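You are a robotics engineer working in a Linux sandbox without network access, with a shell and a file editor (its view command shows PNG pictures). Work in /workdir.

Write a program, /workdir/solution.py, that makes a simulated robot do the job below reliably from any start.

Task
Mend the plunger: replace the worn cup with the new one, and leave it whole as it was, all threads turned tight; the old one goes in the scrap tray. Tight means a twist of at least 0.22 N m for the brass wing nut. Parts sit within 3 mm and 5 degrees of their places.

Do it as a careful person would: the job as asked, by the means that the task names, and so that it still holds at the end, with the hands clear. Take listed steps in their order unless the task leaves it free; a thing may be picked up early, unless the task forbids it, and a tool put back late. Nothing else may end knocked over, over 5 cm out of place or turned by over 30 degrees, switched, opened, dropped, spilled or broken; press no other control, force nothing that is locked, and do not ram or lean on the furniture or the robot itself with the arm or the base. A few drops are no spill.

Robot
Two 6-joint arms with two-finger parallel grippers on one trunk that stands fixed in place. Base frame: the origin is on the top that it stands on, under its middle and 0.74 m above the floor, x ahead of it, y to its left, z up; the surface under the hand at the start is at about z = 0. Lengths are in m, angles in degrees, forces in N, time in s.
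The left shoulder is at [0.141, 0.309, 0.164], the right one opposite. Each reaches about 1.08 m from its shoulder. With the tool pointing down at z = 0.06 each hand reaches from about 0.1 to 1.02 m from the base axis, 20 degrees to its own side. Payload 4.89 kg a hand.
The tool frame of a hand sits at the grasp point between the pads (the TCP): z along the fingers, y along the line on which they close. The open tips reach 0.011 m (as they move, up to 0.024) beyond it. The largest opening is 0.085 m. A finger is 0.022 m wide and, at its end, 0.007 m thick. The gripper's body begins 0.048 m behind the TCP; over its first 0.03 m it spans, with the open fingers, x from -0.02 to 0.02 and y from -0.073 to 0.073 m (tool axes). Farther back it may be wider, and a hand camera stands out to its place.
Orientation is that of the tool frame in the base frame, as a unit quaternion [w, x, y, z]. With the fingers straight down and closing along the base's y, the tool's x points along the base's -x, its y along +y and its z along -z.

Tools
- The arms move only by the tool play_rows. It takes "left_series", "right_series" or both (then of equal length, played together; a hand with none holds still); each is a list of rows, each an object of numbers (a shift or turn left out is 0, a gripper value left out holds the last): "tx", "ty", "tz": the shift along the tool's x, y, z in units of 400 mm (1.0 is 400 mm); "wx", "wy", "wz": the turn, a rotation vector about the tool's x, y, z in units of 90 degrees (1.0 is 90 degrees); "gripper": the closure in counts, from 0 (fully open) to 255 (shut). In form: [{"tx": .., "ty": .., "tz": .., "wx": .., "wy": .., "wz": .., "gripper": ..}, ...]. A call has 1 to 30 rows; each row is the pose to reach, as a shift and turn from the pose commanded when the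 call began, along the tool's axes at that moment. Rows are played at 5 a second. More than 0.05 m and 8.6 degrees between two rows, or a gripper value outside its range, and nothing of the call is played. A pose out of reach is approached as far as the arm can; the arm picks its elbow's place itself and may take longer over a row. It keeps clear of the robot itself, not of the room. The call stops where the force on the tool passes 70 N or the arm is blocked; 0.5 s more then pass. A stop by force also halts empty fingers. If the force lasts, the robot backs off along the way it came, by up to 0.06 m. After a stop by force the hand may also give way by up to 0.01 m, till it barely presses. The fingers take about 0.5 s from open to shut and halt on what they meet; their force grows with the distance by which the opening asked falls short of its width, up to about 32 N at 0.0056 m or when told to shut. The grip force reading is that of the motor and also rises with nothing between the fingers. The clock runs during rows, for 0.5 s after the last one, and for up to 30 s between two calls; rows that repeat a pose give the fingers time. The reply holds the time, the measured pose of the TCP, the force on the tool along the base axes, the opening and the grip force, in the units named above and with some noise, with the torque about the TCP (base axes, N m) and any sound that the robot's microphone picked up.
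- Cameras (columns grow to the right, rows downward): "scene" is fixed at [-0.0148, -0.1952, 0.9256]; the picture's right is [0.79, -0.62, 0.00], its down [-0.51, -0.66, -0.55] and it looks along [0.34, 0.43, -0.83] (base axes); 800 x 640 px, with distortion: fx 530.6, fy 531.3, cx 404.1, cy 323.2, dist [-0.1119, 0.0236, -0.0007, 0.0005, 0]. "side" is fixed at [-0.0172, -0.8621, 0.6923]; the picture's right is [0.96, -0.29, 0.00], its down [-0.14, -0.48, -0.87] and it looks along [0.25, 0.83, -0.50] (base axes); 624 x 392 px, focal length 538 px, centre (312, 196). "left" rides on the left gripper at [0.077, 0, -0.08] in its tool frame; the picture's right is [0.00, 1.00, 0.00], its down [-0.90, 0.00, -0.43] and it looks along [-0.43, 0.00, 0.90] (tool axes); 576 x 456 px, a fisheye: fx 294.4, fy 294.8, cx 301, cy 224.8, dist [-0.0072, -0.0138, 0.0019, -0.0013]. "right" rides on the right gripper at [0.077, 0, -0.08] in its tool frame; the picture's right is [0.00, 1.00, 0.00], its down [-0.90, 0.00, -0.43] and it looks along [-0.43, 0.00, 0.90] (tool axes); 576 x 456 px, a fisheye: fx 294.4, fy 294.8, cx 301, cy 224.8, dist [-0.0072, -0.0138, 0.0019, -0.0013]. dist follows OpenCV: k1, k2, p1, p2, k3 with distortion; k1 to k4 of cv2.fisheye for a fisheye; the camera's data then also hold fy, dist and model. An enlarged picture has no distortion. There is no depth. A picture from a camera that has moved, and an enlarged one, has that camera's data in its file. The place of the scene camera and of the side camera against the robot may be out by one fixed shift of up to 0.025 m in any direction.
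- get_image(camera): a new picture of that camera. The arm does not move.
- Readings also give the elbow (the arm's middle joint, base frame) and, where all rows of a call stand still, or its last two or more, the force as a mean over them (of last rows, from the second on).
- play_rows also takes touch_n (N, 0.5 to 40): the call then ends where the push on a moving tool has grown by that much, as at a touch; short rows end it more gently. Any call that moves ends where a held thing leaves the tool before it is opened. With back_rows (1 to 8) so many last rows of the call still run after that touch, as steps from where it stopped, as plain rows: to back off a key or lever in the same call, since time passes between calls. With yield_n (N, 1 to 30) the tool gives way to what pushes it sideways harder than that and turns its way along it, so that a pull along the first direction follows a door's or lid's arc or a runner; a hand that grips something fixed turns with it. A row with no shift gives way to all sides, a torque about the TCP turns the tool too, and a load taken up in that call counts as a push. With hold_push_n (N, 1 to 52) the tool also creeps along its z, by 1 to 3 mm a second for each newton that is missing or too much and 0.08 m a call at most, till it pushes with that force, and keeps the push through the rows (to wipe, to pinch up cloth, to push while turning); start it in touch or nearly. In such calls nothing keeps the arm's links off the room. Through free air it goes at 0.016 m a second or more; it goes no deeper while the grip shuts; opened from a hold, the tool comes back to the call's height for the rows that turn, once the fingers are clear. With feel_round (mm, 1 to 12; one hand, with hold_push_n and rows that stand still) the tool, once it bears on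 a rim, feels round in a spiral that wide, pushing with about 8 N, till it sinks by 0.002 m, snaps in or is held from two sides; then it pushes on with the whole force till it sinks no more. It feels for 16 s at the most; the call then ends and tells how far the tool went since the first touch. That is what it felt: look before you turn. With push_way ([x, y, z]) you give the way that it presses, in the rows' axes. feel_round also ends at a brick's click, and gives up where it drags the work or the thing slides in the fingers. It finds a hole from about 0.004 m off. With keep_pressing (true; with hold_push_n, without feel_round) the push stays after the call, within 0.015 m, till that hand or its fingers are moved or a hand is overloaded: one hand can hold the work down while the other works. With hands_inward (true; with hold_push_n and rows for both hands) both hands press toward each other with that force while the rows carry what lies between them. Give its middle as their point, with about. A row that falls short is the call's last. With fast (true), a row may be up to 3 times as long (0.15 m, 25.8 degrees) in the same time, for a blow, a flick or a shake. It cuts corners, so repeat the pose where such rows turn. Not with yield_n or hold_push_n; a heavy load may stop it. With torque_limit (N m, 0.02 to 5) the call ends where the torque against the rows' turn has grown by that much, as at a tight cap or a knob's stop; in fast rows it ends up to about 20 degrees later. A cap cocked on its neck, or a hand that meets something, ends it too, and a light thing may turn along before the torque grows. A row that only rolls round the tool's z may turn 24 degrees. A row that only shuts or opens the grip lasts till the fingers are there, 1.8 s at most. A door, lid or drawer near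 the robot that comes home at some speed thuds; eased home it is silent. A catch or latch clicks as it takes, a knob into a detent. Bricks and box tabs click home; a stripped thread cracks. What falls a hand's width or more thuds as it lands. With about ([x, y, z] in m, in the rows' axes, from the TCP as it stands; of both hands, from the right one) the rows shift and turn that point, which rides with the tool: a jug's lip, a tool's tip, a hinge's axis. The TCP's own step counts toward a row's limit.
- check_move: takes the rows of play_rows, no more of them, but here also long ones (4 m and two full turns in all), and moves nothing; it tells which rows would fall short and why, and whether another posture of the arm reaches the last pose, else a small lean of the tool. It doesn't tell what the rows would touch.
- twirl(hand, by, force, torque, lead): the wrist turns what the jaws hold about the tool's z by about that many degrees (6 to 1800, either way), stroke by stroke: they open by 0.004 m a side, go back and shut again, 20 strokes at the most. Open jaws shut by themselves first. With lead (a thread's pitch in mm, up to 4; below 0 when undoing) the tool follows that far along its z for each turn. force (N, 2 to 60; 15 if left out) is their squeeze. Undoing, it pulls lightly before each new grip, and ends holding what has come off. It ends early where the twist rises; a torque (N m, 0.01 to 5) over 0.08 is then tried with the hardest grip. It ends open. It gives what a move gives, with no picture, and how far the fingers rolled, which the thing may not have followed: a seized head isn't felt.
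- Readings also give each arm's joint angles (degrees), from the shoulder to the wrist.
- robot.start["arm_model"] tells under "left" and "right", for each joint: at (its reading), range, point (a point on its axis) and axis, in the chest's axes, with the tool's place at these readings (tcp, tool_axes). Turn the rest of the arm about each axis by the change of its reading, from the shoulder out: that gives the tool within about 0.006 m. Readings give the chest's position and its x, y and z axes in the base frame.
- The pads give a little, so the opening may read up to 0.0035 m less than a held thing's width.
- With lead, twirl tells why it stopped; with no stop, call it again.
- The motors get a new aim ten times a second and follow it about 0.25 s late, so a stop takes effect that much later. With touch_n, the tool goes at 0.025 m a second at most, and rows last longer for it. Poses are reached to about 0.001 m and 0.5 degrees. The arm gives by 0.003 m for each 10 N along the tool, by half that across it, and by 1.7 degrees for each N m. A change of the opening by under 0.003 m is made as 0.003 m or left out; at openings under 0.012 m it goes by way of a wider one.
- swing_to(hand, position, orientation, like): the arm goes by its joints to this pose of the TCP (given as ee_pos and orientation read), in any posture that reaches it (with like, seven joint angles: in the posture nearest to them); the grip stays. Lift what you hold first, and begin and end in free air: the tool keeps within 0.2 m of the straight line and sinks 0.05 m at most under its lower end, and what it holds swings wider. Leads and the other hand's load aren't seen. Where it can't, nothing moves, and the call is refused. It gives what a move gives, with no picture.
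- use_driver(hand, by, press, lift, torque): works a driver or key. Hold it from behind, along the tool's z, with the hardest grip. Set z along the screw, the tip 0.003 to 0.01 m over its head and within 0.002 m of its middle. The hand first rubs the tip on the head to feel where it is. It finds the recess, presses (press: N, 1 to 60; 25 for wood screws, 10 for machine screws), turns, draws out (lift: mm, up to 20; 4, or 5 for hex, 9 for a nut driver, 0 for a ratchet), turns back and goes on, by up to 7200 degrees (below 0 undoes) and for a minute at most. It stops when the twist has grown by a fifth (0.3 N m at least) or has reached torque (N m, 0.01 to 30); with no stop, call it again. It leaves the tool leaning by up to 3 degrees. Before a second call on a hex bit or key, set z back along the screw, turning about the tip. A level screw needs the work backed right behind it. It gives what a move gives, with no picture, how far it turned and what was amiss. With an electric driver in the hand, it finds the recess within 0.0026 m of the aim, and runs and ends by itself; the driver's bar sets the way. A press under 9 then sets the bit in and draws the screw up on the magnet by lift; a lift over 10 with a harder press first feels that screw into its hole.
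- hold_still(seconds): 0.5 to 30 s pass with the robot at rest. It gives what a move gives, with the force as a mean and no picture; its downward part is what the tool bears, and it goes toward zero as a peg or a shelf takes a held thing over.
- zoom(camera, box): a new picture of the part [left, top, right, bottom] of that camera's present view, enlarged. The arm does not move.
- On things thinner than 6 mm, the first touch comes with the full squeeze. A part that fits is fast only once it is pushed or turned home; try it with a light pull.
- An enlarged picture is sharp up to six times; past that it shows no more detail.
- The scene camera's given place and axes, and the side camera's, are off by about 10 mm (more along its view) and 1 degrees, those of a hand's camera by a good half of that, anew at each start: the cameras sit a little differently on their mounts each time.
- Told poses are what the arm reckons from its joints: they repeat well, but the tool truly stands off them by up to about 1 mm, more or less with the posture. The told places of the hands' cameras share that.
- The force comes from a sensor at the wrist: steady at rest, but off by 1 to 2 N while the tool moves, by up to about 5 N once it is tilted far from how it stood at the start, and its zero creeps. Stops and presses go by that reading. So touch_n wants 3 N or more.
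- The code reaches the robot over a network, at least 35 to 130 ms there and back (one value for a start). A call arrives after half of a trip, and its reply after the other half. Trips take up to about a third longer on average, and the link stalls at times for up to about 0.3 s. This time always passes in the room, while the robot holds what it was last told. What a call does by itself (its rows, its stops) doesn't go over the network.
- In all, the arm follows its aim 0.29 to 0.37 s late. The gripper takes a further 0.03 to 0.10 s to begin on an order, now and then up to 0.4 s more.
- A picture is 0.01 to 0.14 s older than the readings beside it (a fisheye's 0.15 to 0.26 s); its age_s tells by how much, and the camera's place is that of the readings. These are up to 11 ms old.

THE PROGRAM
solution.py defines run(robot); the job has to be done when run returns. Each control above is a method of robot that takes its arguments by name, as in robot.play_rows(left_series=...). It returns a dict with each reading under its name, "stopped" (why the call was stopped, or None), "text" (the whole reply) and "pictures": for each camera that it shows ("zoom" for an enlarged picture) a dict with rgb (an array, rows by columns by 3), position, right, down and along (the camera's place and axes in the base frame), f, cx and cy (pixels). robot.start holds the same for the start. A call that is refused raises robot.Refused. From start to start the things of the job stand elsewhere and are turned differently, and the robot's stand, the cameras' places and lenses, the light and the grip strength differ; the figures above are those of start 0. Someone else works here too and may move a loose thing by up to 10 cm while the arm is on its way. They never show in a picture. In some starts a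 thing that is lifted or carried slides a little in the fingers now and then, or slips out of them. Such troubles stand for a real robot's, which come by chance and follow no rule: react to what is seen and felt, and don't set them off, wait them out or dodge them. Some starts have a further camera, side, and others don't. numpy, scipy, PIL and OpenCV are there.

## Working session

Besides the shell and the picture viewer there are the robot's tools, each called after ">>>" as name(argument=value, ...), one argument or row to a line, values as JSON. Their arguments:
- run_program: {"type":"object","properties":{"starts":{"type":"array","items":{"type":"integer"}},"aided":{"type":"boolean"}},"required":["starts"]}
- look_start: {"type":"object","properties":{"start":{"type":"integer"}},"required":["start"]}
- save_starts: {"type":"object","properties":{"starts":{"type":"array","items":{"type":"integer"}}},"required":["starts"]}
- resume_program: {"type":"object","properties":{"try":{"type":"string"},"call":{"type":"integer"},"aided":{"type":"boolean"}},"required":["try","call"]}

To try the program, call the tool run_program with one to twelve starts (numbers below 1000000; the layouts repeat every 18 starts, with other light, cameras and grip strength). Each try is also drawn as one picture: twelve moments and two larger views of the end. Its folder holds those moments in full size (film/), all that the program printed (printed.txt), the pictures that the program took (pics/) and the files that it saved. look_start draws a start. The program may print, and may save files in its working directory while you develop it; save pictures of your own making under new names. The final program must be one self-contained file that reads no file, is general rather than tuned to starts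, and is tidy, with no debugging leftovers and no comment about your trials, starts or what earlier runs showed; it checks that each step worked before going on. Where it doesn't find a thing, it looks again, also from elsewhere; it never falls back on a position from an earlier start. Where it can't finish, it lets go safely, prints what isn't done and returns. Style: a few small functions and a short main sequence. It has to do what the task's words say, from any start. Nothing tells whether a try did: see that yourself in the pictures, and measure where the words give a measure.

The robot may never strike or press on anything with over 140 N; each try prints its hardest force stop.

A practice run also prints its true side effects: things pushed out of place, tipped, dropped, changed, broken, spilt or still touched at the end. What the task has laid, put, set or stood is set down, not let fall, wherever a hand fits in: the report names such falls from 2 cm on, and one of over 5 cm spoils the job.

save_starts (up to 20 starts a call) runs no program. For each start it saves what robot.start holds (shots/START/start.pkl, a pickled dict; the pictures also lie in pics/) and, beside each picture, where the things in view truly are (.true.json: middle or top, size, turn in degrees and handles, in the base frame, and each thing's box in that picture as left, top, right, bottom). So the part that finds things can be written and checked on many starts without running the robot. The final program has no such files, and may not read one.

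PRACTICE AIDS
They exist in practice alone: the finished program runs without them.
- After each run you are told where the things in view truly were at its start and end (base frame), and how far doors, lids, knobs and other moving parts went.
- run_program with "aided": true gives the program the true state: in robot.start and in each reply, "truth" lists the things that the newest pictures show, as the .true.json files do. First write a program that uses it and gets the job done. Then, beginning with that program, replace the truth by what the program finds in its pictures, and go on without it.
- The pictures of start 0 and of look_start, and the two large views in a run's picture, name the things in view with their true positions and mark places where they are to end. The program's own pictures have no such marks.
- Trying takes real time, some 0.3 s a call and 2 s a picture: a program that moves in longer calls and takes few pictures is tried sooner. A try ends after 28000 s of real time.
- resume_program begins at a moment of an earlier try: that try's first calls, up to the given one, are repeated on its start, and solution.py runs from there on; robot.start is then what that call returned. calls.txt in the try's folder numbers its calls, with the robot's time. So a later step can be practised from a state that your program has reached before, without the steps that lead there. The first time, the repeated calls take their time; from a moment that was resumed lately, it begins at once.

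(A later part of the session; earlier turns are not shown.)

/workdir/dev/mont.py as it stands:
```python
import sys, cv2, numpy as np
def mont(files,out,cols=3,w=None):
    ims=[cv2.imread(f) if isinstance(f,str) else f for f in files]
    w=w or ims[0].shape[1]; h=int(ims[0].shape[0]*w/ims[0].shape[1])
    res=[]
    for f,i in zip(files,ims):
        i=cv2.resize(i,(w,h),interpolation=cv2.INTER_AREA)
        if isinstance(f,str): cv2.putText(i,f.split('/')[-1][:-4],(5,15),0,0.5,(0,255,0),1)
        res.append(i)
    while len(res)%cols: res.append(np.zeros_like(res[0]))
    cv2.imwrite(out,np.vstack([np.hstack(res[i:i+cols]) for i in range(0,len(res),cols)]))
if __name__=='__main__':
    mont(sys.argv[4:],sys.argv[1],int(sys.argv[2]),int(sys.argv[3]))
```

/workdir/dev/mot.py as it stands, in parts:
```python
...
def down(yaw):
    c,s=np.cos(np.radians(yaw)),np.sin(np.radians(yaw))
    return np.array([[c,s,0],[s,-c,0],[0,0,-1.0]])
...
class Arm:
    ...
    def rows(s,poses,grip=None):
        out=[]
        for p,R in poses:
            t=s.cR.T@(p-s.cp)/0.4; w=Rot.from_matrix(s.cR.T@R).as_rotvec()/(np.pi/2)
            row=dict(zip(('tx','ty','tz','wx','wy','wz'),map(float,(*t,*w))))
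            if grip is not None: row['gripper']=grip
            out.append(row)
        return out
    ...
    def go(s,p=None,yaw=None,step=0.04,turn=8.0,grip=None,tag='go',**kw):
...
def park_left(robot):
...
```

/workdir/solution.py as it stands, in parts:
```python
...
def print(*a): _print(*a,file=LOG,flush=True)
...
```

View /tmp/a.png

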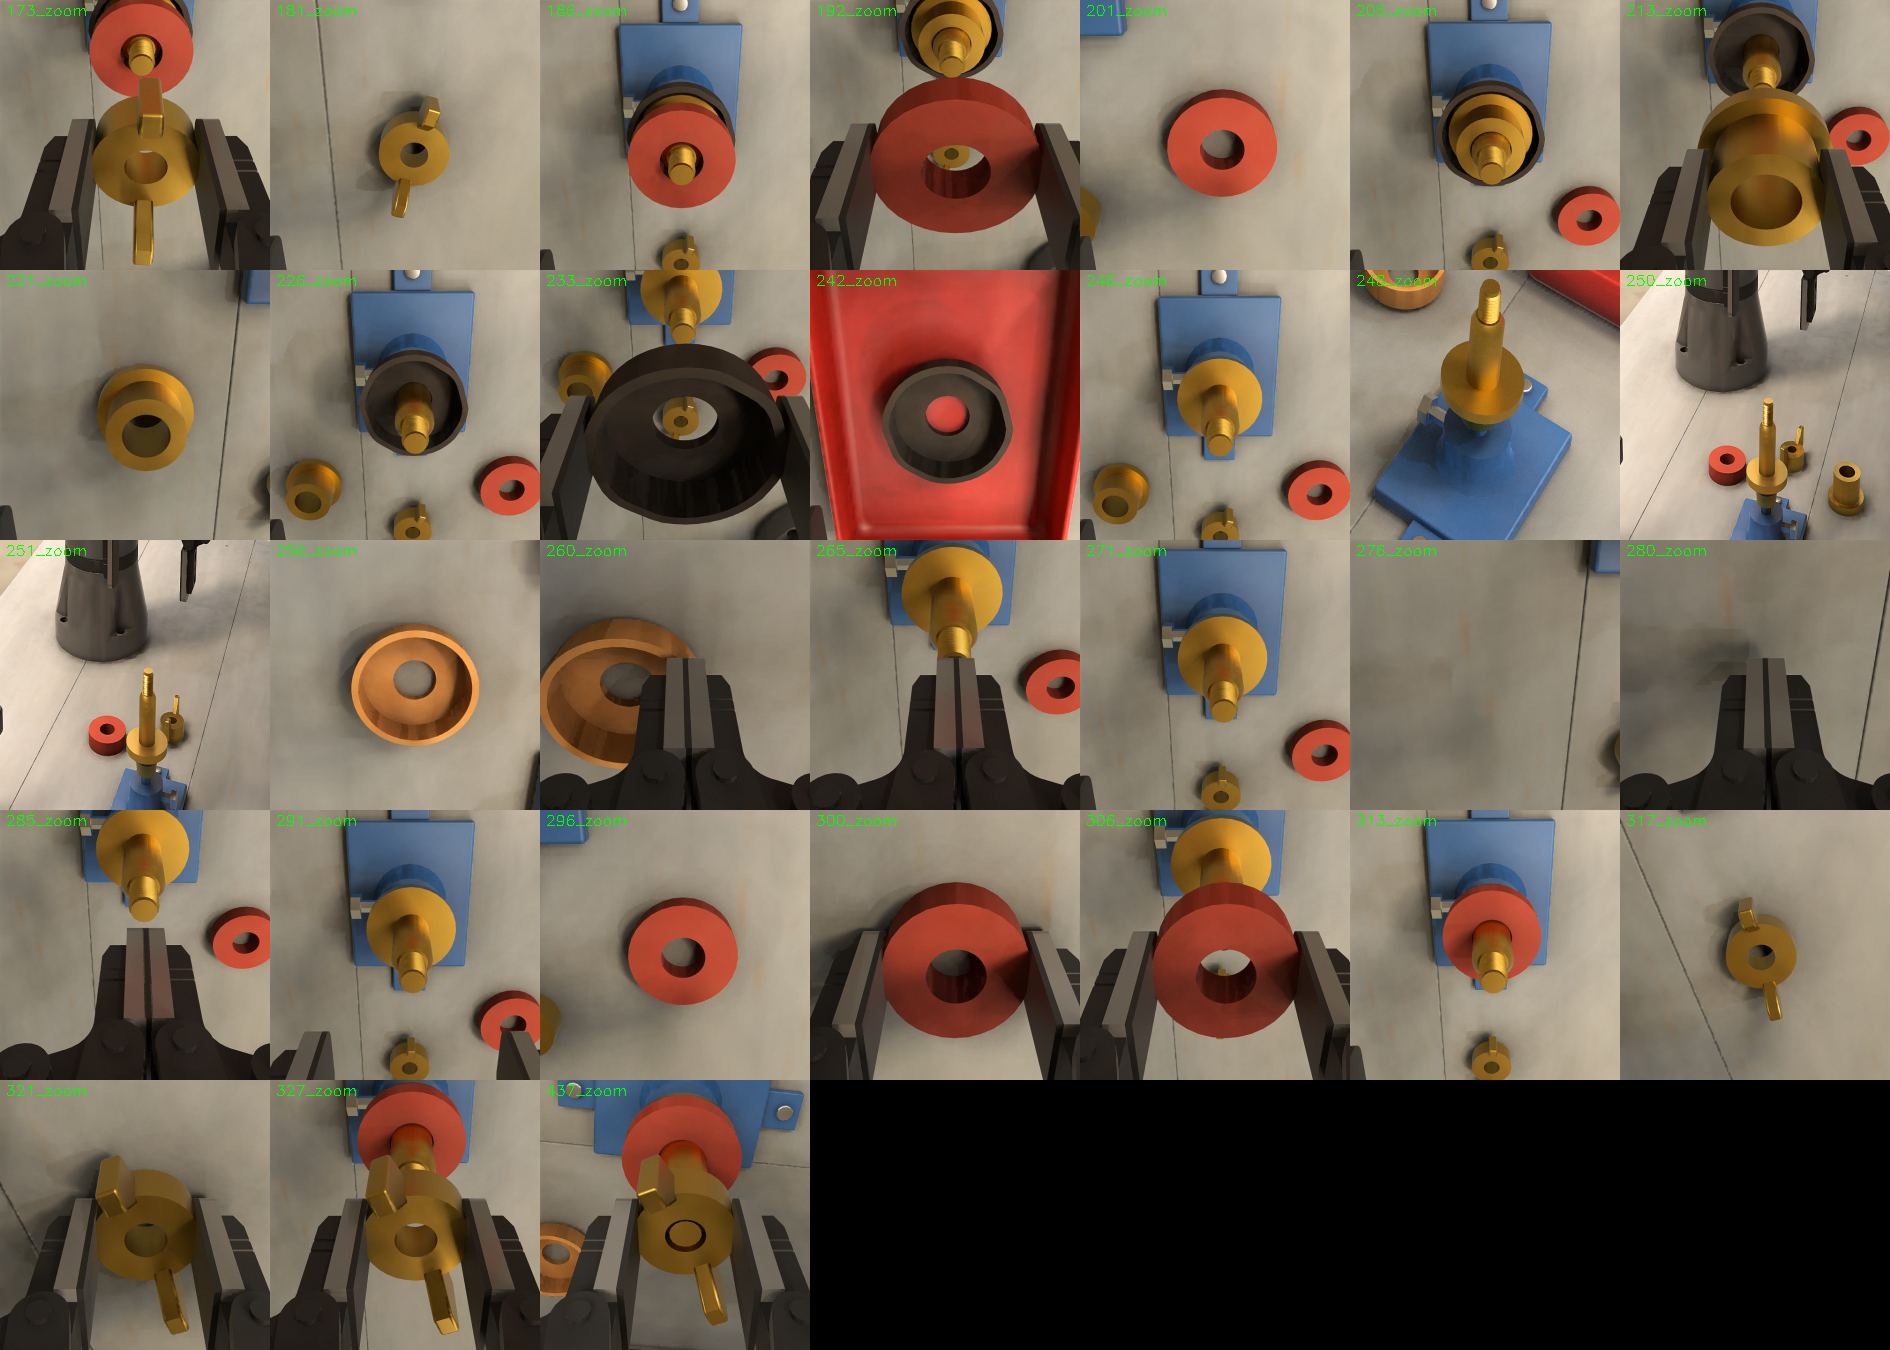

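```bash
cd /workdir; python3 - <<'E'
import json,glob,pickle,numpy as np
np.set_printoptions(precision=4,suppress=True)
for k in range(18):
    s=pickle.load(open(f'shots/{k}/start.pkl','rb'))
    p=s['pictures']['right']
    from scipy.spatial.transform import Rotation as Rot
    q=s['right_orientation']; R=Rot.from_quat([q[1],q[2],q[3],q[0]]).as_matrix()
    print(k,p['rgb'].shape,p.get('model'),p['f'],p['cx'],p['cy'],R.T@(np.array(p['position'])-s['right_ee_pos']),R.T@p['along'],s['right_ee_pos'],s['left_ee_pos'],list(s['pictures']))
print(s['arm_model']['left'])
print([k for k in s])
E
cat shots/0/pics/000_scene.true.json | head -c 2500
```

```text
0 (456, 576, 3) fisheye 294.4 301.0 224.8 [ 0.0764  0.0003 -0.0798] [-0.4312  0.0014  0.9023] [0.3883, 0.0196, 0.3801] [0.5193, 0.5891, 0.3432] ['scene', 'right', 'left', 'side']
1 (456, 576, 3) fisheye 294.4 301.0 224.8 [ 0.0762 -0.0007 -0.0798] [-0.4289  0.0001  0.9033] [0.5131, -0.2821, 0.3728] [0.4536, 0.4886, 0.3732] ['scene', 'right', 'left', 'side']
2 (456, 576, 3) fisheye 294.4 301.0 224.8 [ 0.0771 -0.0006 -0.0797] [-0.4304 -0.0005  0.9026] [0.3855, 0.0467, 0.4191] [0.5435, 0.5944, 0.3154] ['scene', 'right', 'left', 'side']
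3 (456, 576, 3) fisheye 294.4 301.0 224.8 [ 0.0773 -0.0008 -0.0798] [-0.4298 -0.0012  0.9029] [0.471, -0.0577, 0.3882] [0.6037, 0.3776, 0.372] ['scene', 'right', 'left', 'side']
4 (456, 576, 3) fisheye 294.4 301.0 224.8 [ 0.0759 -0.0002 -0.0799] [-0.431  -0.0019  0.9024] [0.529, -0.1865, 0.3302] [0.5027, 0.2497, 0.3436] ['scene', 'right', 'left', 'side']
5 (456, 576, 3) fisheye 294.4 301.0 224.8 [ 0.0773  0.0003 -0.0801] [-0.4299  0.0009  0.9029] [0.5293, -0.1858, 0.3856] [0.4725, 0.302, 0.3334] ['scene', 'right', 'left', 'side']
6 (456, 576, 3) fisheye 294.4 301.0 224.8 [ 0.0767 -0.0005 -0.08  ] [-0.4303  0.0003  0.9028] [0.5131, -0.282, 0.3611] [0.5314, 0.556, 0.36] ['scene', 'right', 'left', 'side']
7 (456, 576, 3) fisheye 294.4 301.0 224.8 [ 0.0771  0.0008 -0.0801] [-0.431   0.001   0.9023] [0.3883, 0.0102, 0.3642] [0.3899, 0.5589, 0.4179] ['scene', 'right', 'left', 'side']
8 (456, 576, 3) fisheye 294.4 301.0 224.8 [ 0.0773 -0.0003 -0.0801] [-0.4286 -0.0014  0.9036] [0.5323, -0.1774, 0.3168] [0.4996, 0.2555, 0.42] ['scene', 'right', 'left', 'side']
9 (456, 576, 3) fisheye 294.4 301.0 224.8 [ 0.0762 -0.0008 -0.0798] [-0.4295 -0.0015  0.903 ] [0.5523, -0.0995, 0.3134] [0.6216, 0.5187, 0.3141] ['scene', 'right', 'left', 'side']
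10 (456, 576, 3) fisheye 294.4 301.0 224.8 [ 0.0771  0.0011 -0.0795] [-0.4304 -0.0003  0.9026] [0.5611, -0.0172, 0.3545] [0.5146, 0.5629, 0.3301] ['scene', 'right', 'left', 'side']
11 (456, 576, 3) fisheye 294.4 301.0 224.8 [ 0.077   0.0002 -0.0797] [-0.4307 -0.0003  0.9024] [0.5227, -0.2041, 0.3473] [0.5382, 0.2691, 0.4027] ['scene', 'right', 'left', 'side']
12 (456, 576, 3) fisheye 294.4 301.0 224.8 [ 0.0778 -0.0002 -0.0799] [-0.4293 -0.0019  0.9032] [0.5506, -0.1076, 0.32] [0.5442, 0.3123, 0.3995] ['scene', 'right', 'left', 'side']
13 (456, 576, 3) fisheye 294.4 301.0 224.8 [ 0.0762  0.0002 -0.0799] [-0.4294 -0.0009  0.9031] [0.3883, 0.0129, 0.3763] [0.5293, 0.5832, 0.3639] ['scene', 'right', 'left', 'side']
14 (456, 576, 3) fisheye 294.4 301.0 224.8 [ 0.0776 -0.0008 -0.0797] [-0.4315 -0.0007  0.9022] [0.5578, -0.0604, 0.3622] [0.522, 0.5077, 0.3465] ['scene', 'right', 'left', 'side']
15 (456, 576, 3) fisheye 294.4 301.0 224.8 [ 0.0776  0.0004 -0.08  ] [-0.4307 -0.001   0.9025] [0.3872, 0.0302, 0.337] [0.362, 0.5306, 0.3672] ['scene', 'right', 'left', 'side']
16 (456, 576, 3) fisheye 294.4 301.0 224.8 [ 0.0778  0.0003 -0.0796] [-0.4306  0.0003  0.9026] [0.5227, -0.2033, 0.3843] [0.4897, 0.2735, 0.3703] ['scene', 'right', 'left', 'side']
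17 (456, 576, 3) fisheye 294.4 301.0 224.8 [ 0.0772  0.0009 -0.0793] [-0.4311  0.0009  0.9023] [0.3873, -0.0306, 0.3838] [0.4286, 0.4265, 0.4146] ['scene', 'right', 'left', 'side']
{'at': [-22.31, -18.92, 0.0, 95.55, 76.59, 89.98, -22.35], 'range': [[-170.0, 170.0], [-95.0, 112.0], [0.0, 0.0], [2.0, 164.0], [-66.0, 273.0], [-170.0, 170.0], [-175.0, 175.0]], 'point': [[0.06, 0.42, 0.0], [0.1124, 0.2923, 0.0], [0.1124, 0.2923, 0.0], [-0.0648, 0.3612, 0.4021], [0.288, 0.506, 0.4927], [0.3362, 0.3885, 0.4927], [0.4287, 0.4264, 0.3927]], 'axis': [[0.0, 0.0, -1.0], [-0.3796, 0.9251, 0.0], [0.0, 0.0, 0.0], [-0.3796, 0.9251, 0.0], [0.3796, -0.9251, 0.0], [0.9251, 0.3796, -0.0007], [0.0005, 0.0006, 1.0]], 'slides': [False, False, False, False, False, False, False], 'tcp': [0.4286, 0.4263, 0.2506], 'tool_axes': [[-1.0, 0.0006, 0.0005], [0.0006, 1.0, -0.0006], [-0.0005, -0.0006, -1.0]]}
['stopped', 'text', 'clock', 'left_ee_pos', 'left_orientation', 'left_ft_force', 'left_ft_torque', 'left_gripper_width', 'left_gripper_force', 'left_joint angles', 'left_elbow', 'right_ee_pos', 'right_orientation', 'right_ft_force', 'right_ft_torque', 'right_gripper_width', 'right_gripper_force', 'right_joint angles', 'right_elbow', 'chest position', 'chest axes', 'pictures', 'arm_model']
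{"time_s": 0.0, "things": [{"name": "new cup", "centre": [0.36, 0.194, 0.009], "size": [0.057, 0.057, 0.017], "yaw": 0.0, "tilt": 0, "foot_top_z": [0.0, 0.017], "box": [404, 335, 433, 363]}, {"name": "brass follower", "centre": [0.27, 0.15, 0.084], "size": [0.045, 0.045, 0.028], "yaw": -90.0, "tilt": 0, "foot_top_z": [0.07, 0.098], "box": [385, 374, 410, 384]}, {"name": "red valve ring", "centre": [0.27, 0.15, 0.104], "size": [0.05, 0.05, 0.012], "yaw": -90.0, "tilt": 0, "foot_top_z": [0.098, 0.11], "box": [383, 352, 411, 380]}, {"name": "brass wing nut", "centre": [0.27, 0.15, 0.123], "size": [0.054, 0.032, 0.026], "yaw": -90.0, "tilt": 0, "foot_top_z": [0.11, 0.136], "box": [386, 346, 408, 373]}, {"name": "worn cup", "centre": [0.27, 0.15, 0.075], "size": [0.057, 0.057, 0.017], "yaw": -90.0, "tilt": 0, "foot_top_z": [0.066, 0.083], "box": [382, 366, 413, 388]}, {"name": "scrap", "top": [0.26, -0.065, 0.004], "size": [0.144, 0.104], "yaw": -90.0}, {"name": "leaflet", "centre": [0.565, 0.336, 0.133], "size": [0.42, 0.193, 0.265], "yaw": -82.0, "tilt": 0, "foot_top_z": [0.0, 0.265], "box": [353, 112, 547, 339]}, {"name": "scrap tray", "centre": [0.26, -0.065, 0.015], "size": [0.15, 0.11, 0.03], "yaw": -90.0, "tilt": 0, "foot_top_z": [0.0, 0.03], "box": [420, 426, 522, 530]}]}
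```

```bash
cd /workdir; cat dev/mot.py > solution.py; cat >> solution.py <<'E'
import sys
def tool(yaw,lean): return down(yaw)@Rot.from_euler('y',lean,degrees=True).as_matrix()
def run(robot):
    out=sys.stdout; sys.stdout=open('log.txt','w')
    park_left(robot)
    A=Arm(robot,'right')
    A.go([*A.cp[:2],0.38],step=0.05)
    A.go([0.18,0.12,0.25],240,step=0.05)
    for xy in [(-0.002,0.111),(0.023,0.124),(0.122,0.29),(-0.05,0.15),(0,0.27),(0.06,0.25),(0.0,0.085),(0.10,0.32),(0.17,0.36),(0.07,0.05),(-0.08,0.11)]:
        print(xy)
        for lean in (0,15,-15,30,-30):
            line=''
            for yaw in range(100,381,35):
                poses=[(np.array([0.18,0.12,0.25]),tool(yaw,lean)),(np.array([*xy,0.2]),tool(yaw,lean)),(np.array([*xy,0.022]),tool(yaw,lean))]
                t=robot.check_move(right_series=A.rows(poses))['text']
                line+=' ok' if 'every row is in reach' in t else ' --'
            print('  lean',lean,line)
    print(t)
    sys.stdout.flush(); sys.stdout=out
E
```

```text
(no output)
```

>>> run_program(
  starts=[4],
  aided=true,
)

```text
start 4: the program ran to its end; ended at 33 s after 499 calls; force stops 0; side effects: none; picture: runs/009_start4/film.png
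truly, at the start (base frame, m): new cup middle [-0.002, 0.111, 0.009], turned 153.0 degrees; brass follower middle [0.12, 0.05, 0.084], turned -90.0 degrees; red valve ring middle [0.12, 0.05, 0.104], turned -90.0 degrees; brass wing nut middle [0.12, 0.05, 0.123], turned -90.0 degrees; worn cup middle [0.12, 0.05, 0.075], turned -90.0 degrees; scrap top [0.11, -0.165, 0.004], turned -90.0 degrees; leaflet middle [0.39, 0.192, 0.133], turned -108.0 degrees
truly, at the end (base frame, m): new cup middle [-0.002, 0.111, 0.009], turned 153.0 degrees; brass follower middle [0.12, 0.05, 0.084], turned -90.0 degrees; red valve ring middle [0.12, 0.05, 0.104], turned -90.0 degrees; brass wing nut middle [0.12, 0.05, 0.123], turned -90.0 degrees; worn cup middle [0.12, 0.05, 0.075], turned -90.0 degrees; scrap top [0.11, -0.165, 0.004], turned -90.0 degrees; leaflet middle [0.39, 0.192, 0.133], turned -108.0 degrees; scrap tray middle [0.11, -0.165, 0.015], turned -90.0 degrees
```

```bash
cd /workdir; sed -n '/^(/,$p' runs/009_start4/log.txt | cut -c1-600
```

```text
(-0.002, 0.111)
  lean 0  -- -- -- -- -- -- -- -- --
  lean 15  -- ok -- ok ok -- -- -- --
  lean -15  -- -- -- -- -- -- -- -- ok
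  lean 30  -- -- -- ok ok ok ok -- --
  lean -30  ok ok -- -- -- -- -- -- ok
(0.023, 0.124)
  lean 0  -- -- -- -- -- -- -- -- --
  lean 15  -- ok ok ok ok ok -- -- --
  lean -15  ok -- -- -- -- -- ok ok ok
  lean 30  -- ok ok ok ok ok ok -- --
  lean -30  ok ok -- -- -- -- ok ok ok
(0.122, 0.29)
  lean 0  -- -- -- -- -- ok ok -- --
  lean 15  -- -- -- -- -- -- -- -- --
  lean -15  -- -- -- -- -- ok ok -- --
  lean 30  ok ok -- -- -- -- -- -- --
  lean -30  -- -- -- -- ok ok ok -- --
(-0.05, 0.15)
  lean 0  -- -- -- -- -- -- -- -- --
  lean 15  -- -- -- ok ok ok ok -- --
  lean -15  ok ok -- -- -- -- -- -- ok
  lean 30  -- -- ok ok ok ok ok -- --
  lean -30  ok ok -- -- -- -- -- ok ok
(0, 0.27)
  lean 0  ok -- -- ok ok ok -- -- ok
  lean 15  ok -- -- ok ok ok -- -- ok
  lean -15  -- -- -- ok ok ok ok -- --
  lean 30  -- ok -- -- -- -- -- -- --
  lean -30  -- -- -- -- -- -- ok -- --
(0.06, 0.25)
  lean 0  -- ok -- -- ok ok ok ok --
  lean 15  ok ok ok -- ok ok ok -- ok
  lean -15  -- ok -- ok ok ok ok ok --
  lean 30  ok ok ok -- -- -- -- -- ok
  lean -30  -- -- -- -- -- ok ok ok --
(0.0, 0.085)
  lean 0  -- -- -- -- -- -- -- -- --
  lean 15  -- -- -- -- -- -- -- -- --
  lean -15  -- -- -- -- -- -- -- -- --
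  lean 30  -- -- -- -- ok ok -- -- --
  lean -30  ok -- -- -- -- -- -- -- --
(0.1, 0.32)
  lean 0  -- -- -- -- -- -- -- -- --
  lean 15  -- -- -- -- -- -- -- -- --
  lean -15  -- -- -- -- -- -- -- -- --
  lean 30  -- -- -- -- -- -- -- -- --
  lean -30  -- -- -- -- -- -- -- -- --
(0.17, 0.36)
  lean 0  -- -- -- -- -- -- -- -- --
  lean 15  -- -- -- -- -- -- -- -- --
  lean -15  -- -- -- -- -- -- -- -- --
  lean 30  -- ok -- -- -- -- -- -- --
  lean -30  -- -- -- -- -- -- -- ok --
(0.07, 0.05)
  lean 0  -- -- -- -- ok -- -- -- ok
  lean 15  -- -- -- ok ok -- -- -- --
  lean -15  -- -- -- -- -- -- -- -- ok
  lean 30  -- -- -- ok ok -- -- -- --
  lean -30  -- -- -- -- -- -- -- -- ok
(-0.08, 0.11)
  lean 0  -- -- -- -- -- -- -- -- --
  lean 15  -- -- -- -- -- -- -- -- --
  lean -15  -- -- -- -- -- -- -- -- --
  lean 30  -- -- -- ok ok ok ok -- --
  lean -30  ok -- -- -- -- -- -- -- --
right hand would fall short: row 3 (row 3: the arm would meet the robot's body; short by 0.007 m and 0.0 degrees; no clear posture reaches the last pose from here; it does with the tool turned by [-5.0, -13.0, 5.0] degrees about the base axes)
```

```bash
cd /workdir; cat > dev/vis.py <<'E'
import cv2, json, glob, re, numpy as np
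from scipy.optimize import minimize, least_squares
from scipy.spatial.transform import Rotation
np.set_printoptions(precision=4, suppress=True, linewidth=200)
def load(f):
    d=json.load(open(f[:-4]+'.json')); d['rgb']=cv2.imread(f)[:,:,::-1].copy(); return d
class View:
    def __init__(self, picture, mount=np.zeros(6)):
        told = np.column_stack([picture[k] for k in ("right", "down", "along")])
        self.rgb = np.asarray(picture["rgb"], np.float32)
        self.axes = told @ Rotation.from_rotvec(mount[3:]).as_matrix()
        self.place = np.array(picture["position"]) + told @ mount[:3]
        self.focal = np.array([picture["f"], picture.get("fy", picture["f"])])
        self.centre = np.array([picture["cx"], picture["cy"]])
        self.dist = picture.get("dist")
    def pixels(self, points):
        q = (np.asarray(points) - self.place) @ self.axes
        if self.dist is None:
            return q[..., :2] / q[..., 2:] * self.focal + self.centre
        r = np.linalg.norm(q[..., :2], axis=-1, keepdims=True) + 1e-9
        t = np.arctan2(r, q[..., 2:])
        return q[..., :2] / r * t * np.polyval([*self.dist[::-1], 1], t * t) * self.focal + self.centre
    def rays(self, pixels):
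        xy = (np.asarray(pixels, float) - self.centre) / self.focal
        if self.dist is not None:
            t = seen = np.linalg.norm(xy, axis=-1, keepdims=True) + 1e-9
            for _ in range(6):
                t = seen / np.polyval([*self.dist[::-1], 1], t * t)
            xy = xy / seen * np.tan(np.minimum(t, 1.5))
        d = np.concatenate([xy, np.ones_like(xy[..., :1])], axis=-1) @ self.axes.T
        return d / np.linalg.norm(d, axis=-1, keepdims=True)
def sample(image, uv):
    flat = uv.reshape(-1, uv.shape[-2], 2).astype(np.float32)
    return cv2.remap(image, flat, None, cv2.INTER_LINEAR).reshape(*uv.shape[:-1], -1)
def gradients(view, blur):
    smooth = cv2.GaussianBlur(np.log(view.rgb + 30), (0, 0), blur)
    gx, gy = cv2.Sobel(smooth, -1, 1, 0), cv2.Sobel(smooth, -1, 0, 1)
    noise = 2.5*np.median(np.sqrt((gx**2 + gy**2).sum(2)))
    return gx / noise, gy / noise
def outline(circles, tilt=(0,0), n=48):
    a = np.linspace(0, 2*np.pi, n, endpoint=False)
    ring = np.column_stack([np.cos(a), np.sin(a), 0*a]); tang=np.column_stack([-np.sin(a), np.cos(a), 0*a])
    R = Rotation.from_rotvec([*tilt, 0]).as_matrix()
    return np.vstack([r*ring + [0,0,h] for r,h in circles]) @ R.T, np.vstack([tang]*len(circles)) @ R.T
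def contrast(view, grads, circles, feet, tilt=(0,0)):
    pts, tang = outline(circles, tilt)
    pts = np.asarray(feet)[..., None, :] + pts
    uv = view.pixels(pts)
    t = view.pixels(pts + 1e-4*tang) - uv
    t /= np.linalg.norm(t, axis=-1, keepdims=True)
    gx, gy = sample(grads[0], uv), sample(grads[1], uv)
    across = ((gx*t[...,1:] - gy*t[...,:1])**2).sum(-1)
    along = ((gx*t[...,:1] + gy*t[...,1:])**2).sum(-1)
    return np.log((1+across)/(1+4*along))
def draw(view,circles,foot,tilt=(0,0),col=(0,255,0),img=None):
    if img is None: img=np.ascontiguousarray(view.rgb[:,:,::-1].astype(np.uint8))
    for u in view.pixels(outline(circles,tilt)[0]+foot): cv2.circle(img,(int(round(u[0]*8)),int(round(u[1]*8))),8,col,-1,cv2.LINE_AA,3)
    return img
def grid(centre, reach, step):
    ax=[c+np.arange(-r, r+1e-9, s) if r else [c] for c,r,s in zip(centre,reach,step)]
    return np.stack(np.meshgrid(*ax,indexing='ij'),-1).reshape(-1,3)
E
cat > dev/t1.py <<'E'
import sys,time; sys.path.insert(0,'dev')
from vis import *
from mont import mont
NUT=[(0.016,0.014),(0.0065,0.014),(0.0052,0.014),(0.025,0.0)]
ims=[]
for d in sorted(glob.glob('runs/007_start*')):
    m=re.findall(r'TRUTH brass wing nut \[([-\d.]+), ([-\d.]+)',open(d+'/printed.txt').read())[0]
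    P=np.array([float(m[0]),float(m[1]),0.110])
    for f in sorted(glob.glob(d+'/pics/*zoom.png'))[:5]:
        v=View(load(f)); t0=time.time()
        g=gradients(v,2.5)
        G=grid(P,(0.012,0.012,0.012),(0.0008,0.0008,0.003))
        s=np.concatenate([contrast(v,g,NUT,G[i:i+2000]).mean(-1) for i in range(0,len(G),2000)])
        p=G[s.argmax()]
        g=gradients(v,1.3)
        r=minimize(lambda x:-contrast(v,g,NUT,p+x*1e-3).mean(),np.zeros(3),method='Nelder-Mead',options=dict(initial_simplex=np.vstack([np.zeros(3),np.eye(3)*0.5]),xatol=0.01,fatol=1e-3))
        p=p+r.x*1e-3
        c=contrast(v,g,NUT,p)
        print(d[-2:],f[-12:-9],(p-P)*1000,round(s.max(),2),round(-r.fun,2),(c>1).reshape(len(NUT),-1).mean(1).round(2),round(time.time()-t0,1))
        ims.append(draw(v,NUT,p))
mont(ims[:15],'/tmp/a.png',5,380)
E
python3 dev/t1.py
```

```text
19 015 [-1.235  -1.7793 -0.7973] 3.95 3.97 [0.88 1.   1.   0.85] 0.4
19 019 [-1.2025 -1.4995 -0.6128] 3.02 3.36 [0.79 1.   0.94 0.6 ] 0.4
19 022 [-0.1859  0.8796 -0.7504] 2.58 2.51 [0.79 1.   0.71 0.4 ] 0.4
19 026 [ 1.8203 -0.2486 -0.6322] 2.6 2.51 [0.75 1.   0.85 0.58] 0.4
19 030 [ 1.707   0.0483 -1.1789] 3.01 3.21 [0.88 1.   1.   0.81] 0.4
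21 015 [ 2.7152  2.3288 -5.9541] 4.0 4.44 [0.85 1.   1.   0.92] 0.4
21 019 [ 2.152   3.0243 -5.9278] 3.47 3.79 [0.79 1.   1.   0.73] 0.4
21 022 [ 4.1983 -2.4299 -5.7512] 2.86 3.03 [0.83 1.   0.9  0.48] 0.4
21 026 [-1.2611 -4.8156 -5.6871] 2.5 3.02 [0.81 1.   0.88 0.6 ] 0.4
21 030 [-1.9511 -4.4398 -6.0541] 3.61 3.75 [0.88 1.   1.   0.88] 0.4
23 015 [ -0.1316   4.8837 -11.7355] 4.12 4.33 [0.85 1.   1.   0.85] 0.4
23 019 [ -0.2741   4.4359 -12.3154] 3.63 3.86 [0.81 1.   0.94 0.73] 0.4
23 022 [  4.5618  -0.5123 -12.6439] 2.75 2.75 [0.81 1.   0.75 0.48] 0.4
23 026 [ -0.2269  -5.4283 -12.7568] 2.48 2.67 [0.83 1.   0.73 0.6 ] 0.4
23 030 [ -0.5304  -6.4152 -12.6683] 2.99 3.35 [0.88 1.   0.98 0.92] 0.4
24 015 [-4.2356 -2.5329  8.1574] 3.87 4.02 [0.9  1.   1.   0.79] 0.4
24 019 [-4.1858 -2.1252  8.4643] 3.47 3.38 [0.81 1.   0.96 0.56] 0.4
24 022 [0.2638 2.9819 8.5148] 1.89 2.24 [0.75 1.   0.62 0.38] 0.4
24 026 [ 5.7976 -1.3438  8.4077] 2.43 2.41 [0.73 1.   0.67 0.62] 0.4
24 030 [ 5.8883 -1.3967  7.6223] 2.76 2.79 [0.88 1.   0.79 0.67] 0.4
27 015 [-2.9498 -0.2175 -0.9945] 4.14 4.38 [0.85 1.   1.   0.92] 0.4
27 019 [-3.2363 -0.1975 -1.3808] 3.27 3.78 [0.79 1.   0.9  0.73] 0.4
27 022 [ 0.1448  3.5145 -1.1928] 2.81 2.95 [0.85 1.   0.71 0.52] 0.4
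27 026 [ 4.1195 -0.0538 -1.1447] 2.78 2.98 [0.83 1.   0.73 0.67] 0.4
27 030 [ 3.6394 -0.3785 -1.4741] 3.56 3.76 [0.85 1.   0.98 0.94] 0.4
29 015 [-6.1551 -2.3412  3.3308] 4.02 4.05 [0.85 1.   1.   0.88] 0.3
29 019 [-6.2753 -2.3826  3.7093] 3.35 3.42 [0.79 1.   0.9  0.73] 0.4
29 022 [-3.2404  6.7098  3.8134] 2.36 2.51 [0.81 1.   0.65 0.54] 0.4
29 025 [5.8465 3.5069 4.1309] 2.52 2.61 [0.81 1.   0.58 0.73] 0.4
29 030 [5.4298 3.3891 3.5389] 3.66 3.39 [0.88 1.   0.98 0.92] 0.4
31 015 [ 6.767  -5.9705 17.3264] 3.0 4.41 [0.88 1.   1.   0.85] 0.4
31 019 [ 6.0862 -5.6118 17.121 ] 2.04 3.27 [0.81 1.   0.85 0.52] 0.4
31 022 [-6.7462 -5.1686 17.3735] 1.58 2.45 [0.81 1.   0.6  0.35] 0.4
31 026 [-6.0497  7.5546 17.3994] 1.67 2.7 [0.77 1.   0.69 0.54] 0.4
31 030 [-6.6247  7.8706 16.8869] 2.74 3.78 [0.88 1.   0.96 0.92] 0.4
32 016 [-4.6469  5.2062  4.0434] 4.23 4.34 [0.88 1.   1.   0.83] 0.4
32 019 [-4.6843  5.8805  3.7626] 3.41 3.49 [0.79 1.   1.   0.58] 0.4
32 023 [5.061  5.3177 3.8858] 2.88 2.8 [0.79 1.   0.75 0.4 ] 0.4
32 026 [ 4.8877 -4.3497  4.1644] 2.26 2.86 [0.81 1.   0.75 0.62] 0.4
32 030 [ 5.021  -4.1656  4.1387] 3.4 3.76 [0.85 1.   0.92 0.88] 0.4
34 015 [ 1.5804 -5.1934 -1.5371] 3.87 3.86 [0.85 1.   1.   0.85] 0.4
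34 019 [ 1.4131 -4.6204 -1.7462] 3.08 3.26 [0.81 1.   0.92 0.71] 0.3
34 022 [-4.4009 -0.4228 -2.0894] 2.22 1.96 [0.62 1.   0.69 0.33] 0.4
34 026 [-0.0184  5.6402 -1.548 ] 2.13 2.0 [0.71 0.98 0.6  0.54] 0.4
34 030 [-0.3102  5.7687 -2.4805] 2.78 2.62 [0.79 0.98 1.   0.73] 0.4
35 015 [ 1.1542 -8.3991  5.5683] 3.99 4.22 [0.88 1.   1.   0.85] 0.4
35 019 [ 1.8019 -7.466   5.7708] 3.0 3.48 [0.83 1.   0.96 0.67] 0.4
35 022 [-7.5514 -2.9295  5.9713] 2.38 2.75 [0.85 1.   0.62 0.5 ] 0.4
35 025 [-2.9645  6.2139  6.0037] 2.74 2.73 [0.81 1.   0.69 0.67] 0.4
35 030 [-2.3625  7.4041  5.8882] 3.19 3.37 [0.88 1.   1.   0.77] 0.4
40 015 [-3.9895 -0.7186  1.7649] 3.75 4.38 [0.85 1.   1.   0.83] 0.4
40 019 [-4.3894 -0.1986  1.8006] 3.41 3.76 [0.81 1.   0.96 0.73] 0.4
40 022 [-1.0042  6.059   1.4104] 2.8 2.87 [0.83 1.   0.71 0.48] 0.4
40 026 [4.7659 2.0776 1.0818] 2.54 2.75 [0.81 1.   0.77 0.54] 0.4
40 030 [4.4565 3.0126 0.8912] 3.22 3.48 [0.9  1.   1.   0.81] 0.4
54 015 [-0.5717 -5.7466  3.7744] 3.99 3.91 [0.88 1.   1.   0.85] 0.4
54 019 [-0.2028 -5.587   3.7833] 2.75 3.33 [0.79 1.   0.94 0.54] 0.4
54 022 [-4.9494  0.7428  3.6424] 2.4 2.02 [0.58 1.   0.62 0.46] 0.4
54 025 [1.0994 5.3301 3.3596] 2.1 2.44 [0.79 1.   0.75 0.5 ] 0.4
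54 030 [1.5014 5.7682 3.1789] 3.28 3.06 [0.81 1.   0.96 0.9 ] 0.4
```

View /tmp/a.png

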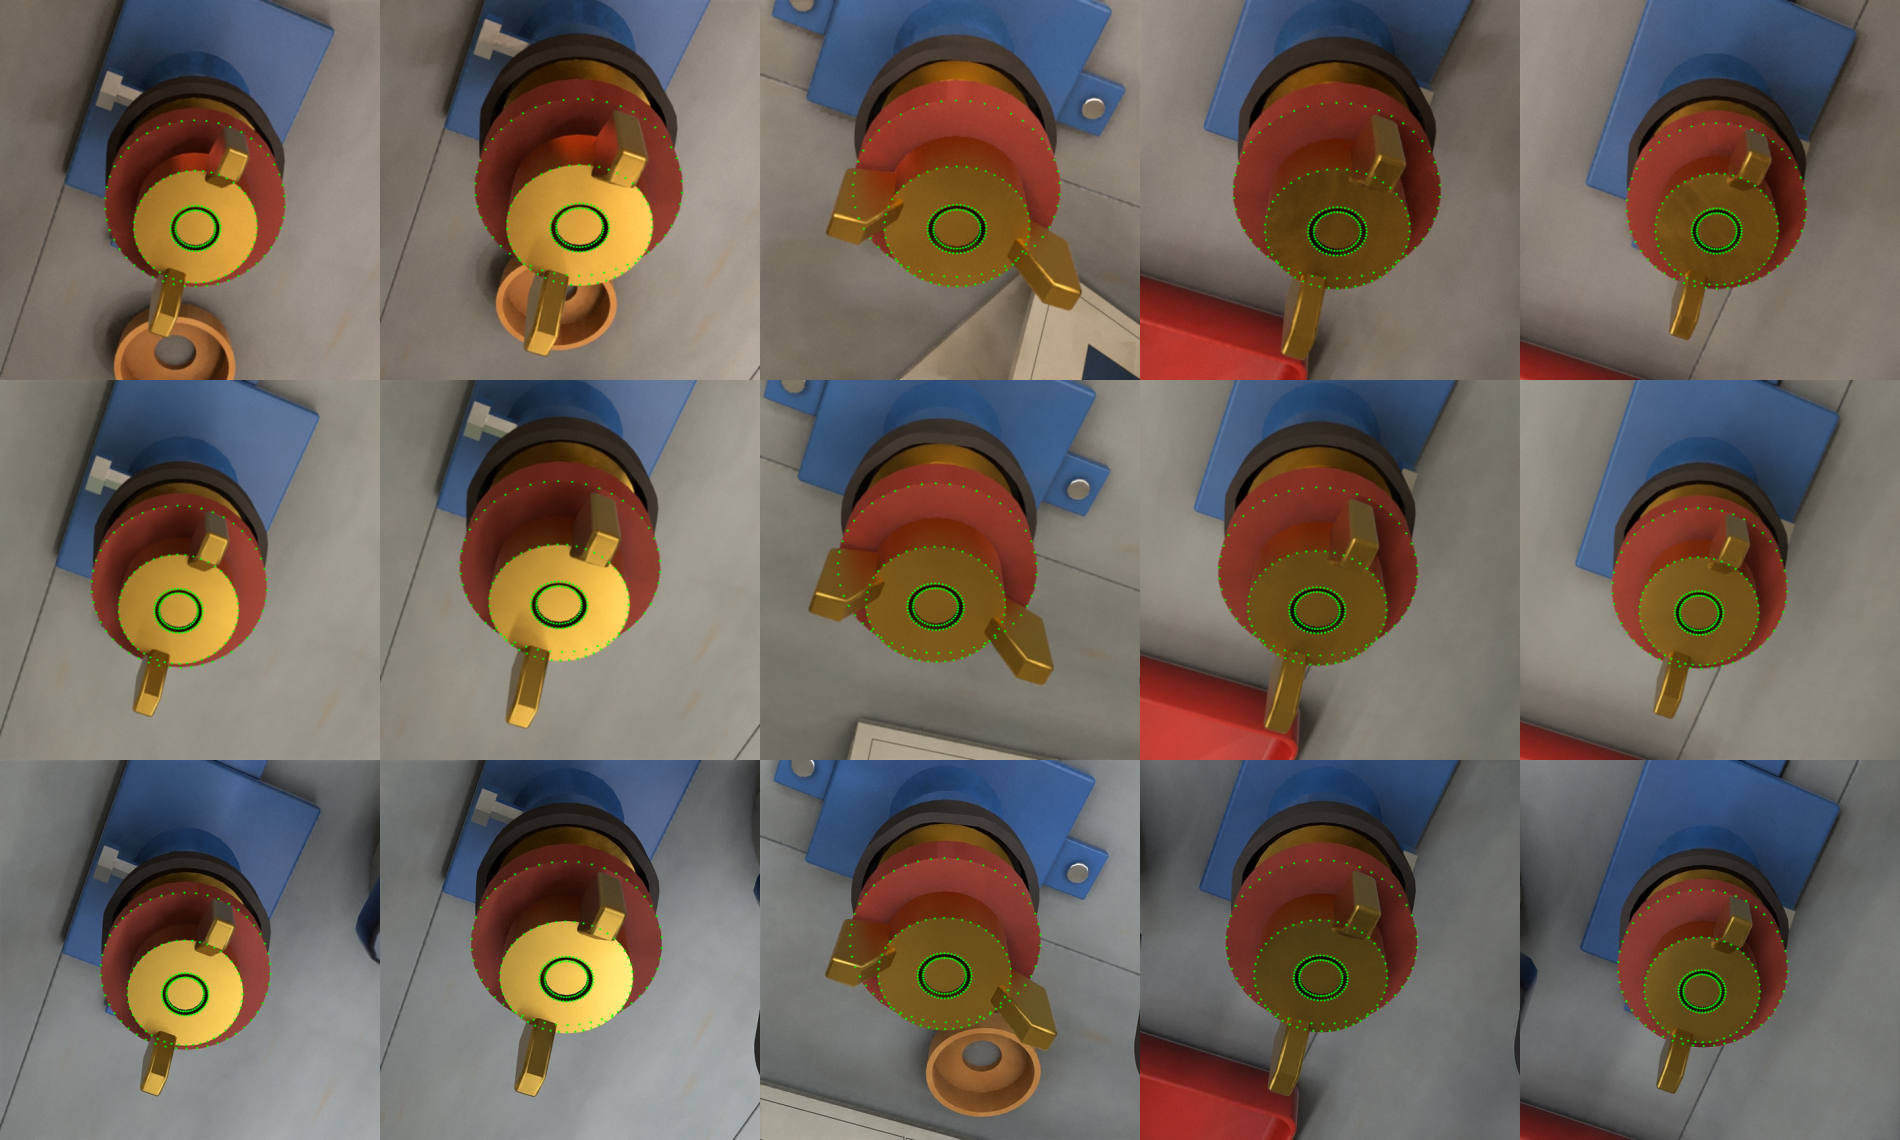

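```bash
cd /workdir; cat >> dev/vis.py <<'E'
def nm(f,n,size=0.5):
    r=minimize(f,np.zeros(n),method='Nelder-Mead',options=dict(initial_simplex=np.vstack([np.zeros(n),np.eye(n)*size]),xatol=0.01,fatol=1e-3,maxfev=4000))
    return r.x,-r.fun
def fit(v,C,P,reach,step=(0.0008,0.0008,0.003)):
    g=gradients(v,2.5)
    G=grid(P,reach,step)
    s=np.concatenate([contrast(v,g,C,G[i:i+2000]).mean(-1) for i in range(0,len(G),2000)])
    p=G[s.argmax()]
    g=gradients(v,1.3)
    x,s=nm(lambda x:-contrast(v,g,C,p+x*1e-3).mean(),3)
    return p+x*1e-3,s,g
def calibrate(sights,z):
    def misfit(x):
        out=[]
        for pic,q in sights:
            v=View(pic,x[:6]); e=(np.array([*x[6:],z])-v.place)@v.axes-q
            u=q/np.linalg.norm(q); out.append((e-0.7*u*(e@u))/0.0002)
        return np.concatenate([*out,x[:3]/0.008,x[3:6]/0.01])
    r=least_squares(misfit,np.zeros(8),x_scale=0.01,loss='soft_l1')
    return r.x[:6],r.x[6:],r.fun[:-6]*0.2
E
cat > dev/t2.py <<'E'
import sys,time,pickle; sys.path.insert(0,'dev')
from vis import *
from mont import mont
NUT=[(0.016,0.014),(0.0065,0.014),(0.0052,0.014),(0.025,0.0)]
CUP=[(0.0285,0.017),(0.0255,0.017),(0.010,0.004)]
ims=[];M={}
for d in sorted(glob.glob('runs/007_start*')):
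    txt=open(d+'/printed.txt').read()
    m=re.findall(r'TRUTH brass wing nut \[([-\d.]+), ([-\d.]+)',txt)[0]
    P=np.array([float(m[0]),float(m[1]),0.110]); S=[]
    fs=sorted(glob.glob(d+'/pics/*zoom.png'))
    for f in fs[:5]:
        pic=load(f); v=View(pic)
        p,s,g=fit(v,NUT,P,(0.012,0.012,0.018))
        S.append((pic,(p-v.place)@v.axes))
    mount,xy,res=calibrate(S,0.110); M[d]=mount
    print(d[-2:],(mount[:3]*1000).round(1),np.degrees(mount[3:]).round(2),((xy-P[:2])*1000).round(2),'res',np.abs(res).max().round(2),end=' ')
    m=re.findall(r'TRUTH new cup \[([-\d.]+), ([-\d.]+)',txt)[0]
    C=np.array([float(m[0]),float(m[1]),0.0]); v=View(load(fs[5]),mount)
    p,s,g=fit(v,CUP,C,(0.012,0.012,0))
    def mod(x): return [(0.0285,0.017),(0.0255+x[3]*1e-3,0.017),(0.010+x[4]*1e-3,0.004+x[5]*1e-3)]
    x,s2=nm(lambda x:-contrast(v,g,mod(x),p+x[:3]*1e-3).mean(),6)
    print('cup',((p-C)*1000).round(1),round(s,2),x.round(2),round(s2,2))
    ims.append(draw(v,CUP,p))
pickle.dump(M,open('dev/mounts.pkl','wb'))
mont(ims[:12],'/tmp/a.png',6,300)
E
python3 dev/t2.py
```

```text
19 [-1.6 -0.8 -0.6] [-0.43 -0.03 -0.  ] [ 0.27 -0.81] res 0.12 cup [-0.6 -0.6  1.4] 3.96 [ 0.02  0.03 -0.07 -0.1   0.25  0.1 ] 4.19
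21 [ 2.1 -2.  -6.4] [-0.69  0.38  0.15] [ 0.39 -0.93] res 0.19 cup [ 0.8 -0.7  1.9] 4.66 [ 0.01  0.03 -0.07 -0.06  0.27  0.1 ] 4.89
23 [  0.9   3.  -13.4] [0.67 0.37 0.14] [-0.35 -0.49] res 0.24 cup [-0.3 -0.7  0.6] 4.39 [ 0.04 -0.04 -0.22  0.02  0.34 -0.1 ] 4.67
24 [-4.4 -5.6  6.9] [-0.29 -0.14 -0.03] [ 0.78 -1.84] res 0.22 cup [ 1.3 -1.2  1. ] 4.0 [ 0.01  0.04  0.07 -0.1   0.23  0.23] 4.23
27 [-4.2 -0.5 -1.6] [0.04 0.34 0.18] [ 0.37 -0.19] res 0.11 cup [-0.7 -0.9  1.6] 4.98 [ 0.11 -0.01 -0.24  0.01  0.29  0.1 ] 5.27
29 [-7.3 -1.8  3.6] [-0.21  0.25  0.16] [-0.27  0.49] res 0.14 cup [ 0.2 -0.4  1.2] 4.1 [ 0.   -0.01 -0.12 -0.05  0.25  0.22] 4.36
31 [ 2.5 -0.9 19.3] [-0.49  0.37  0.14] [0.07 1.  ] res 0.16 cup [0.2 0.8 1.5] 4.57 [ 0.01  0.02 -0.13 -0.08  0.24  0.28] 4.82
32 [-2.2 -8.   1. ] [-0.19 -0.16 -0.06] [0.15 0.55] res 0.15 cup [-0.2 -0.1  2.1] 4.02 [-0.02 -0.02  0.07 -0.04  0.29 -0.06] 4.25
34 [-1.3  4.2  0.6] [-0.46  0.02  0.02] [0.63 0.42] res 0.19 cup [0.3 0.4 1.3] 3.51 [ 0.03  0.01 -0.07 -0.08  0.23  0.19] 3.73
35 [1.4 2.4 8.6] [-0.7  -0.8  -0.26] [-0.58 -0.59] res 0.13 cup [-1.2 -0.6  1.1] 4.51 [ 0.03  0.01 -0.11 -0.05  0.26  0.33] 4.82
40 [-4.9 -3.1  1.3] [-0.78  0.08  0.07] [0.13 1.25] res 0.16 cup [-0.1  1.   0.8] 4.87 [-0.01  0.01 -0.02 -0.09  0.24  0.14] 5.08
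54 [-1.8  2.3  5.3] [-0.18 -0.4  -0.14] [0.43 0.06] res 0.11 cup [-0.5  0.2  0.7] 3.89 [ 0.01 -0.01  0.09 -0.08  0.23 -0.2 ] 4.12
```

```bash
cd /workdir; cat > dev/t3.py <<'E'
import sys,time,pickle; sys.path.insert(0,'dev')
from vis import *
from mont import mont
M=pickle.load(open('dev/mounts.pkl','rb'))
def triangulate(a,b):
    sift=cv2.SIFT_create(contrastThreshold=0.02)
    (ka,da),(kb,db)=(sift.detectAndCompute(cv2.cvtColor(v.rgb.astype(np.uint8),cv2.COLOR_RGB2GRAY),None) for v in (a,b))
    pairs=[m for m,n in cv2.BFMatcher().knnMatch(da,db,k=2) if m.distance<0.8*n.distance]
    ra=a.rays([ka[m.queryIdx].pt for m in pairs]); rb=b.rays([kb[m.trainIdx].pt for m in pairs])
    n=np.cross(ra,rb); d=b.place-a.place; nn=(n*n).sum(1)+1e-9
    pa=a.place+ra*((np.cross(d,rb)*n).sum(1)/nn)[:,None]
    miss=np.abs(n@d)/np.sqrt(nn)
    return pa[(miss<0.012)&(pa[:,2]>0.015)&(pa[:,2]<0.28)]
def plane(pts):
    rng=np.random.default_rng(0); best=np.zeros(len(pts),bool)
    for _ in range(300):
        a,b,c=pts[rng.choice(len(pts),3,replace=False)]
        n=np.cross(b-a,c-a); n/=np.linalg.norm(n)+1e-12
        on=np.abs((pts-a)@n)<0.005
        if on.sum()>best.sum(): best=on
    q=pts[best]; c=q.mean(0); n=np.linalg.svd(q-c)[2][2]; n*=np.sign(n[2])
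    side=np.cross([0,0,1],n); side/=np.linalg.norm(side); up=np.cross(n,side)
    foot=c-up*c[2]/up[2]
    return foot,side,up,(q-foot)@side,(q-foot)@up
ims=[]
for d in sorted(glob.glob('runs/007_start*')):
    fs=sorted(glob.glob(d+'/pics/*right.png'))
    a,b=View(load(fs[1])),View(load(fs[2]))
    pts=triangulate(a,b)
    foot,side,up,s,u=plane(pts)
    k=int(d.split('start')[1])%18
    t={t['name']:t for t in json.load(open(f'shots/{k}/pics/000_scene.true.json'))['things']}.get('leaflet')
    yaw=np.radians(t['yaw']); ts=np.array([np.cos(yaw),np.sin(yaw),0]); tn=np.array([-ts[1],ts[0],0]); tn*=np.sign(tn[0])
    tf=np.array([*t['centre'][:2],0])-tn*0.193/2
    print(d[-2:],len(pts),len(s),'lean',np.degrees(np.arccos(up[2])).round(1),'edge err',((foot-tf)@tn).round(4),'yaw err',np.degrees(np.arcsin(side@tn)).round(1),'span',(s.min()+(foot-tf)@side).round(3),(s.max()+(foot-tf)@side).round(3),u.min().round(3),u.max().round(3))
    im=a.rgb[:,:,::-1].astype(np.uint8).copy()
    for p in a.pixels(foot+s[:,None]*side+u[:,None]*up): cv2.circle(im,tuple(p.astype(int)),2,(0,255,0),-1)
    for p in a.pixels(foot+np.linspace(s.min(),s.max(),30)[:,None]*side): cv2.circle(im,tuple(p.astype(int)),2,(255,0,255),-1)
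    ims.append(im)
mont(ims,'/tmp/a.png',4,440)
E
python3 dev/t3.py
```

```text
19 41 41 lean 82.4 edge err -0.519 yaw err -17.1 span -0.224 0.485 0.395 1.006
21 68 38 lean 14.4 edge err 0.0232 yaw err -0.2 span 0.066 0.167 0.04 0.253
23 147 147 lean 30.5 edge err -0.0485 yaw err 3.1 span -0.235 0.2 -0.062 0.318Traceback (most recent call last):
  File "/workdir/dev/t3.py", line 33, in <module>
    yaw=np.radians(t['yaw']); ts=np.array([np.cos(yaw),np.sin(yaw),0]); tn=np.array([-ts[1],ts[0],0]); tn*=np.sign(tn[0])
                   ~^^^^^^^
TypeError: 'NoneType' object is not subscriptable
```

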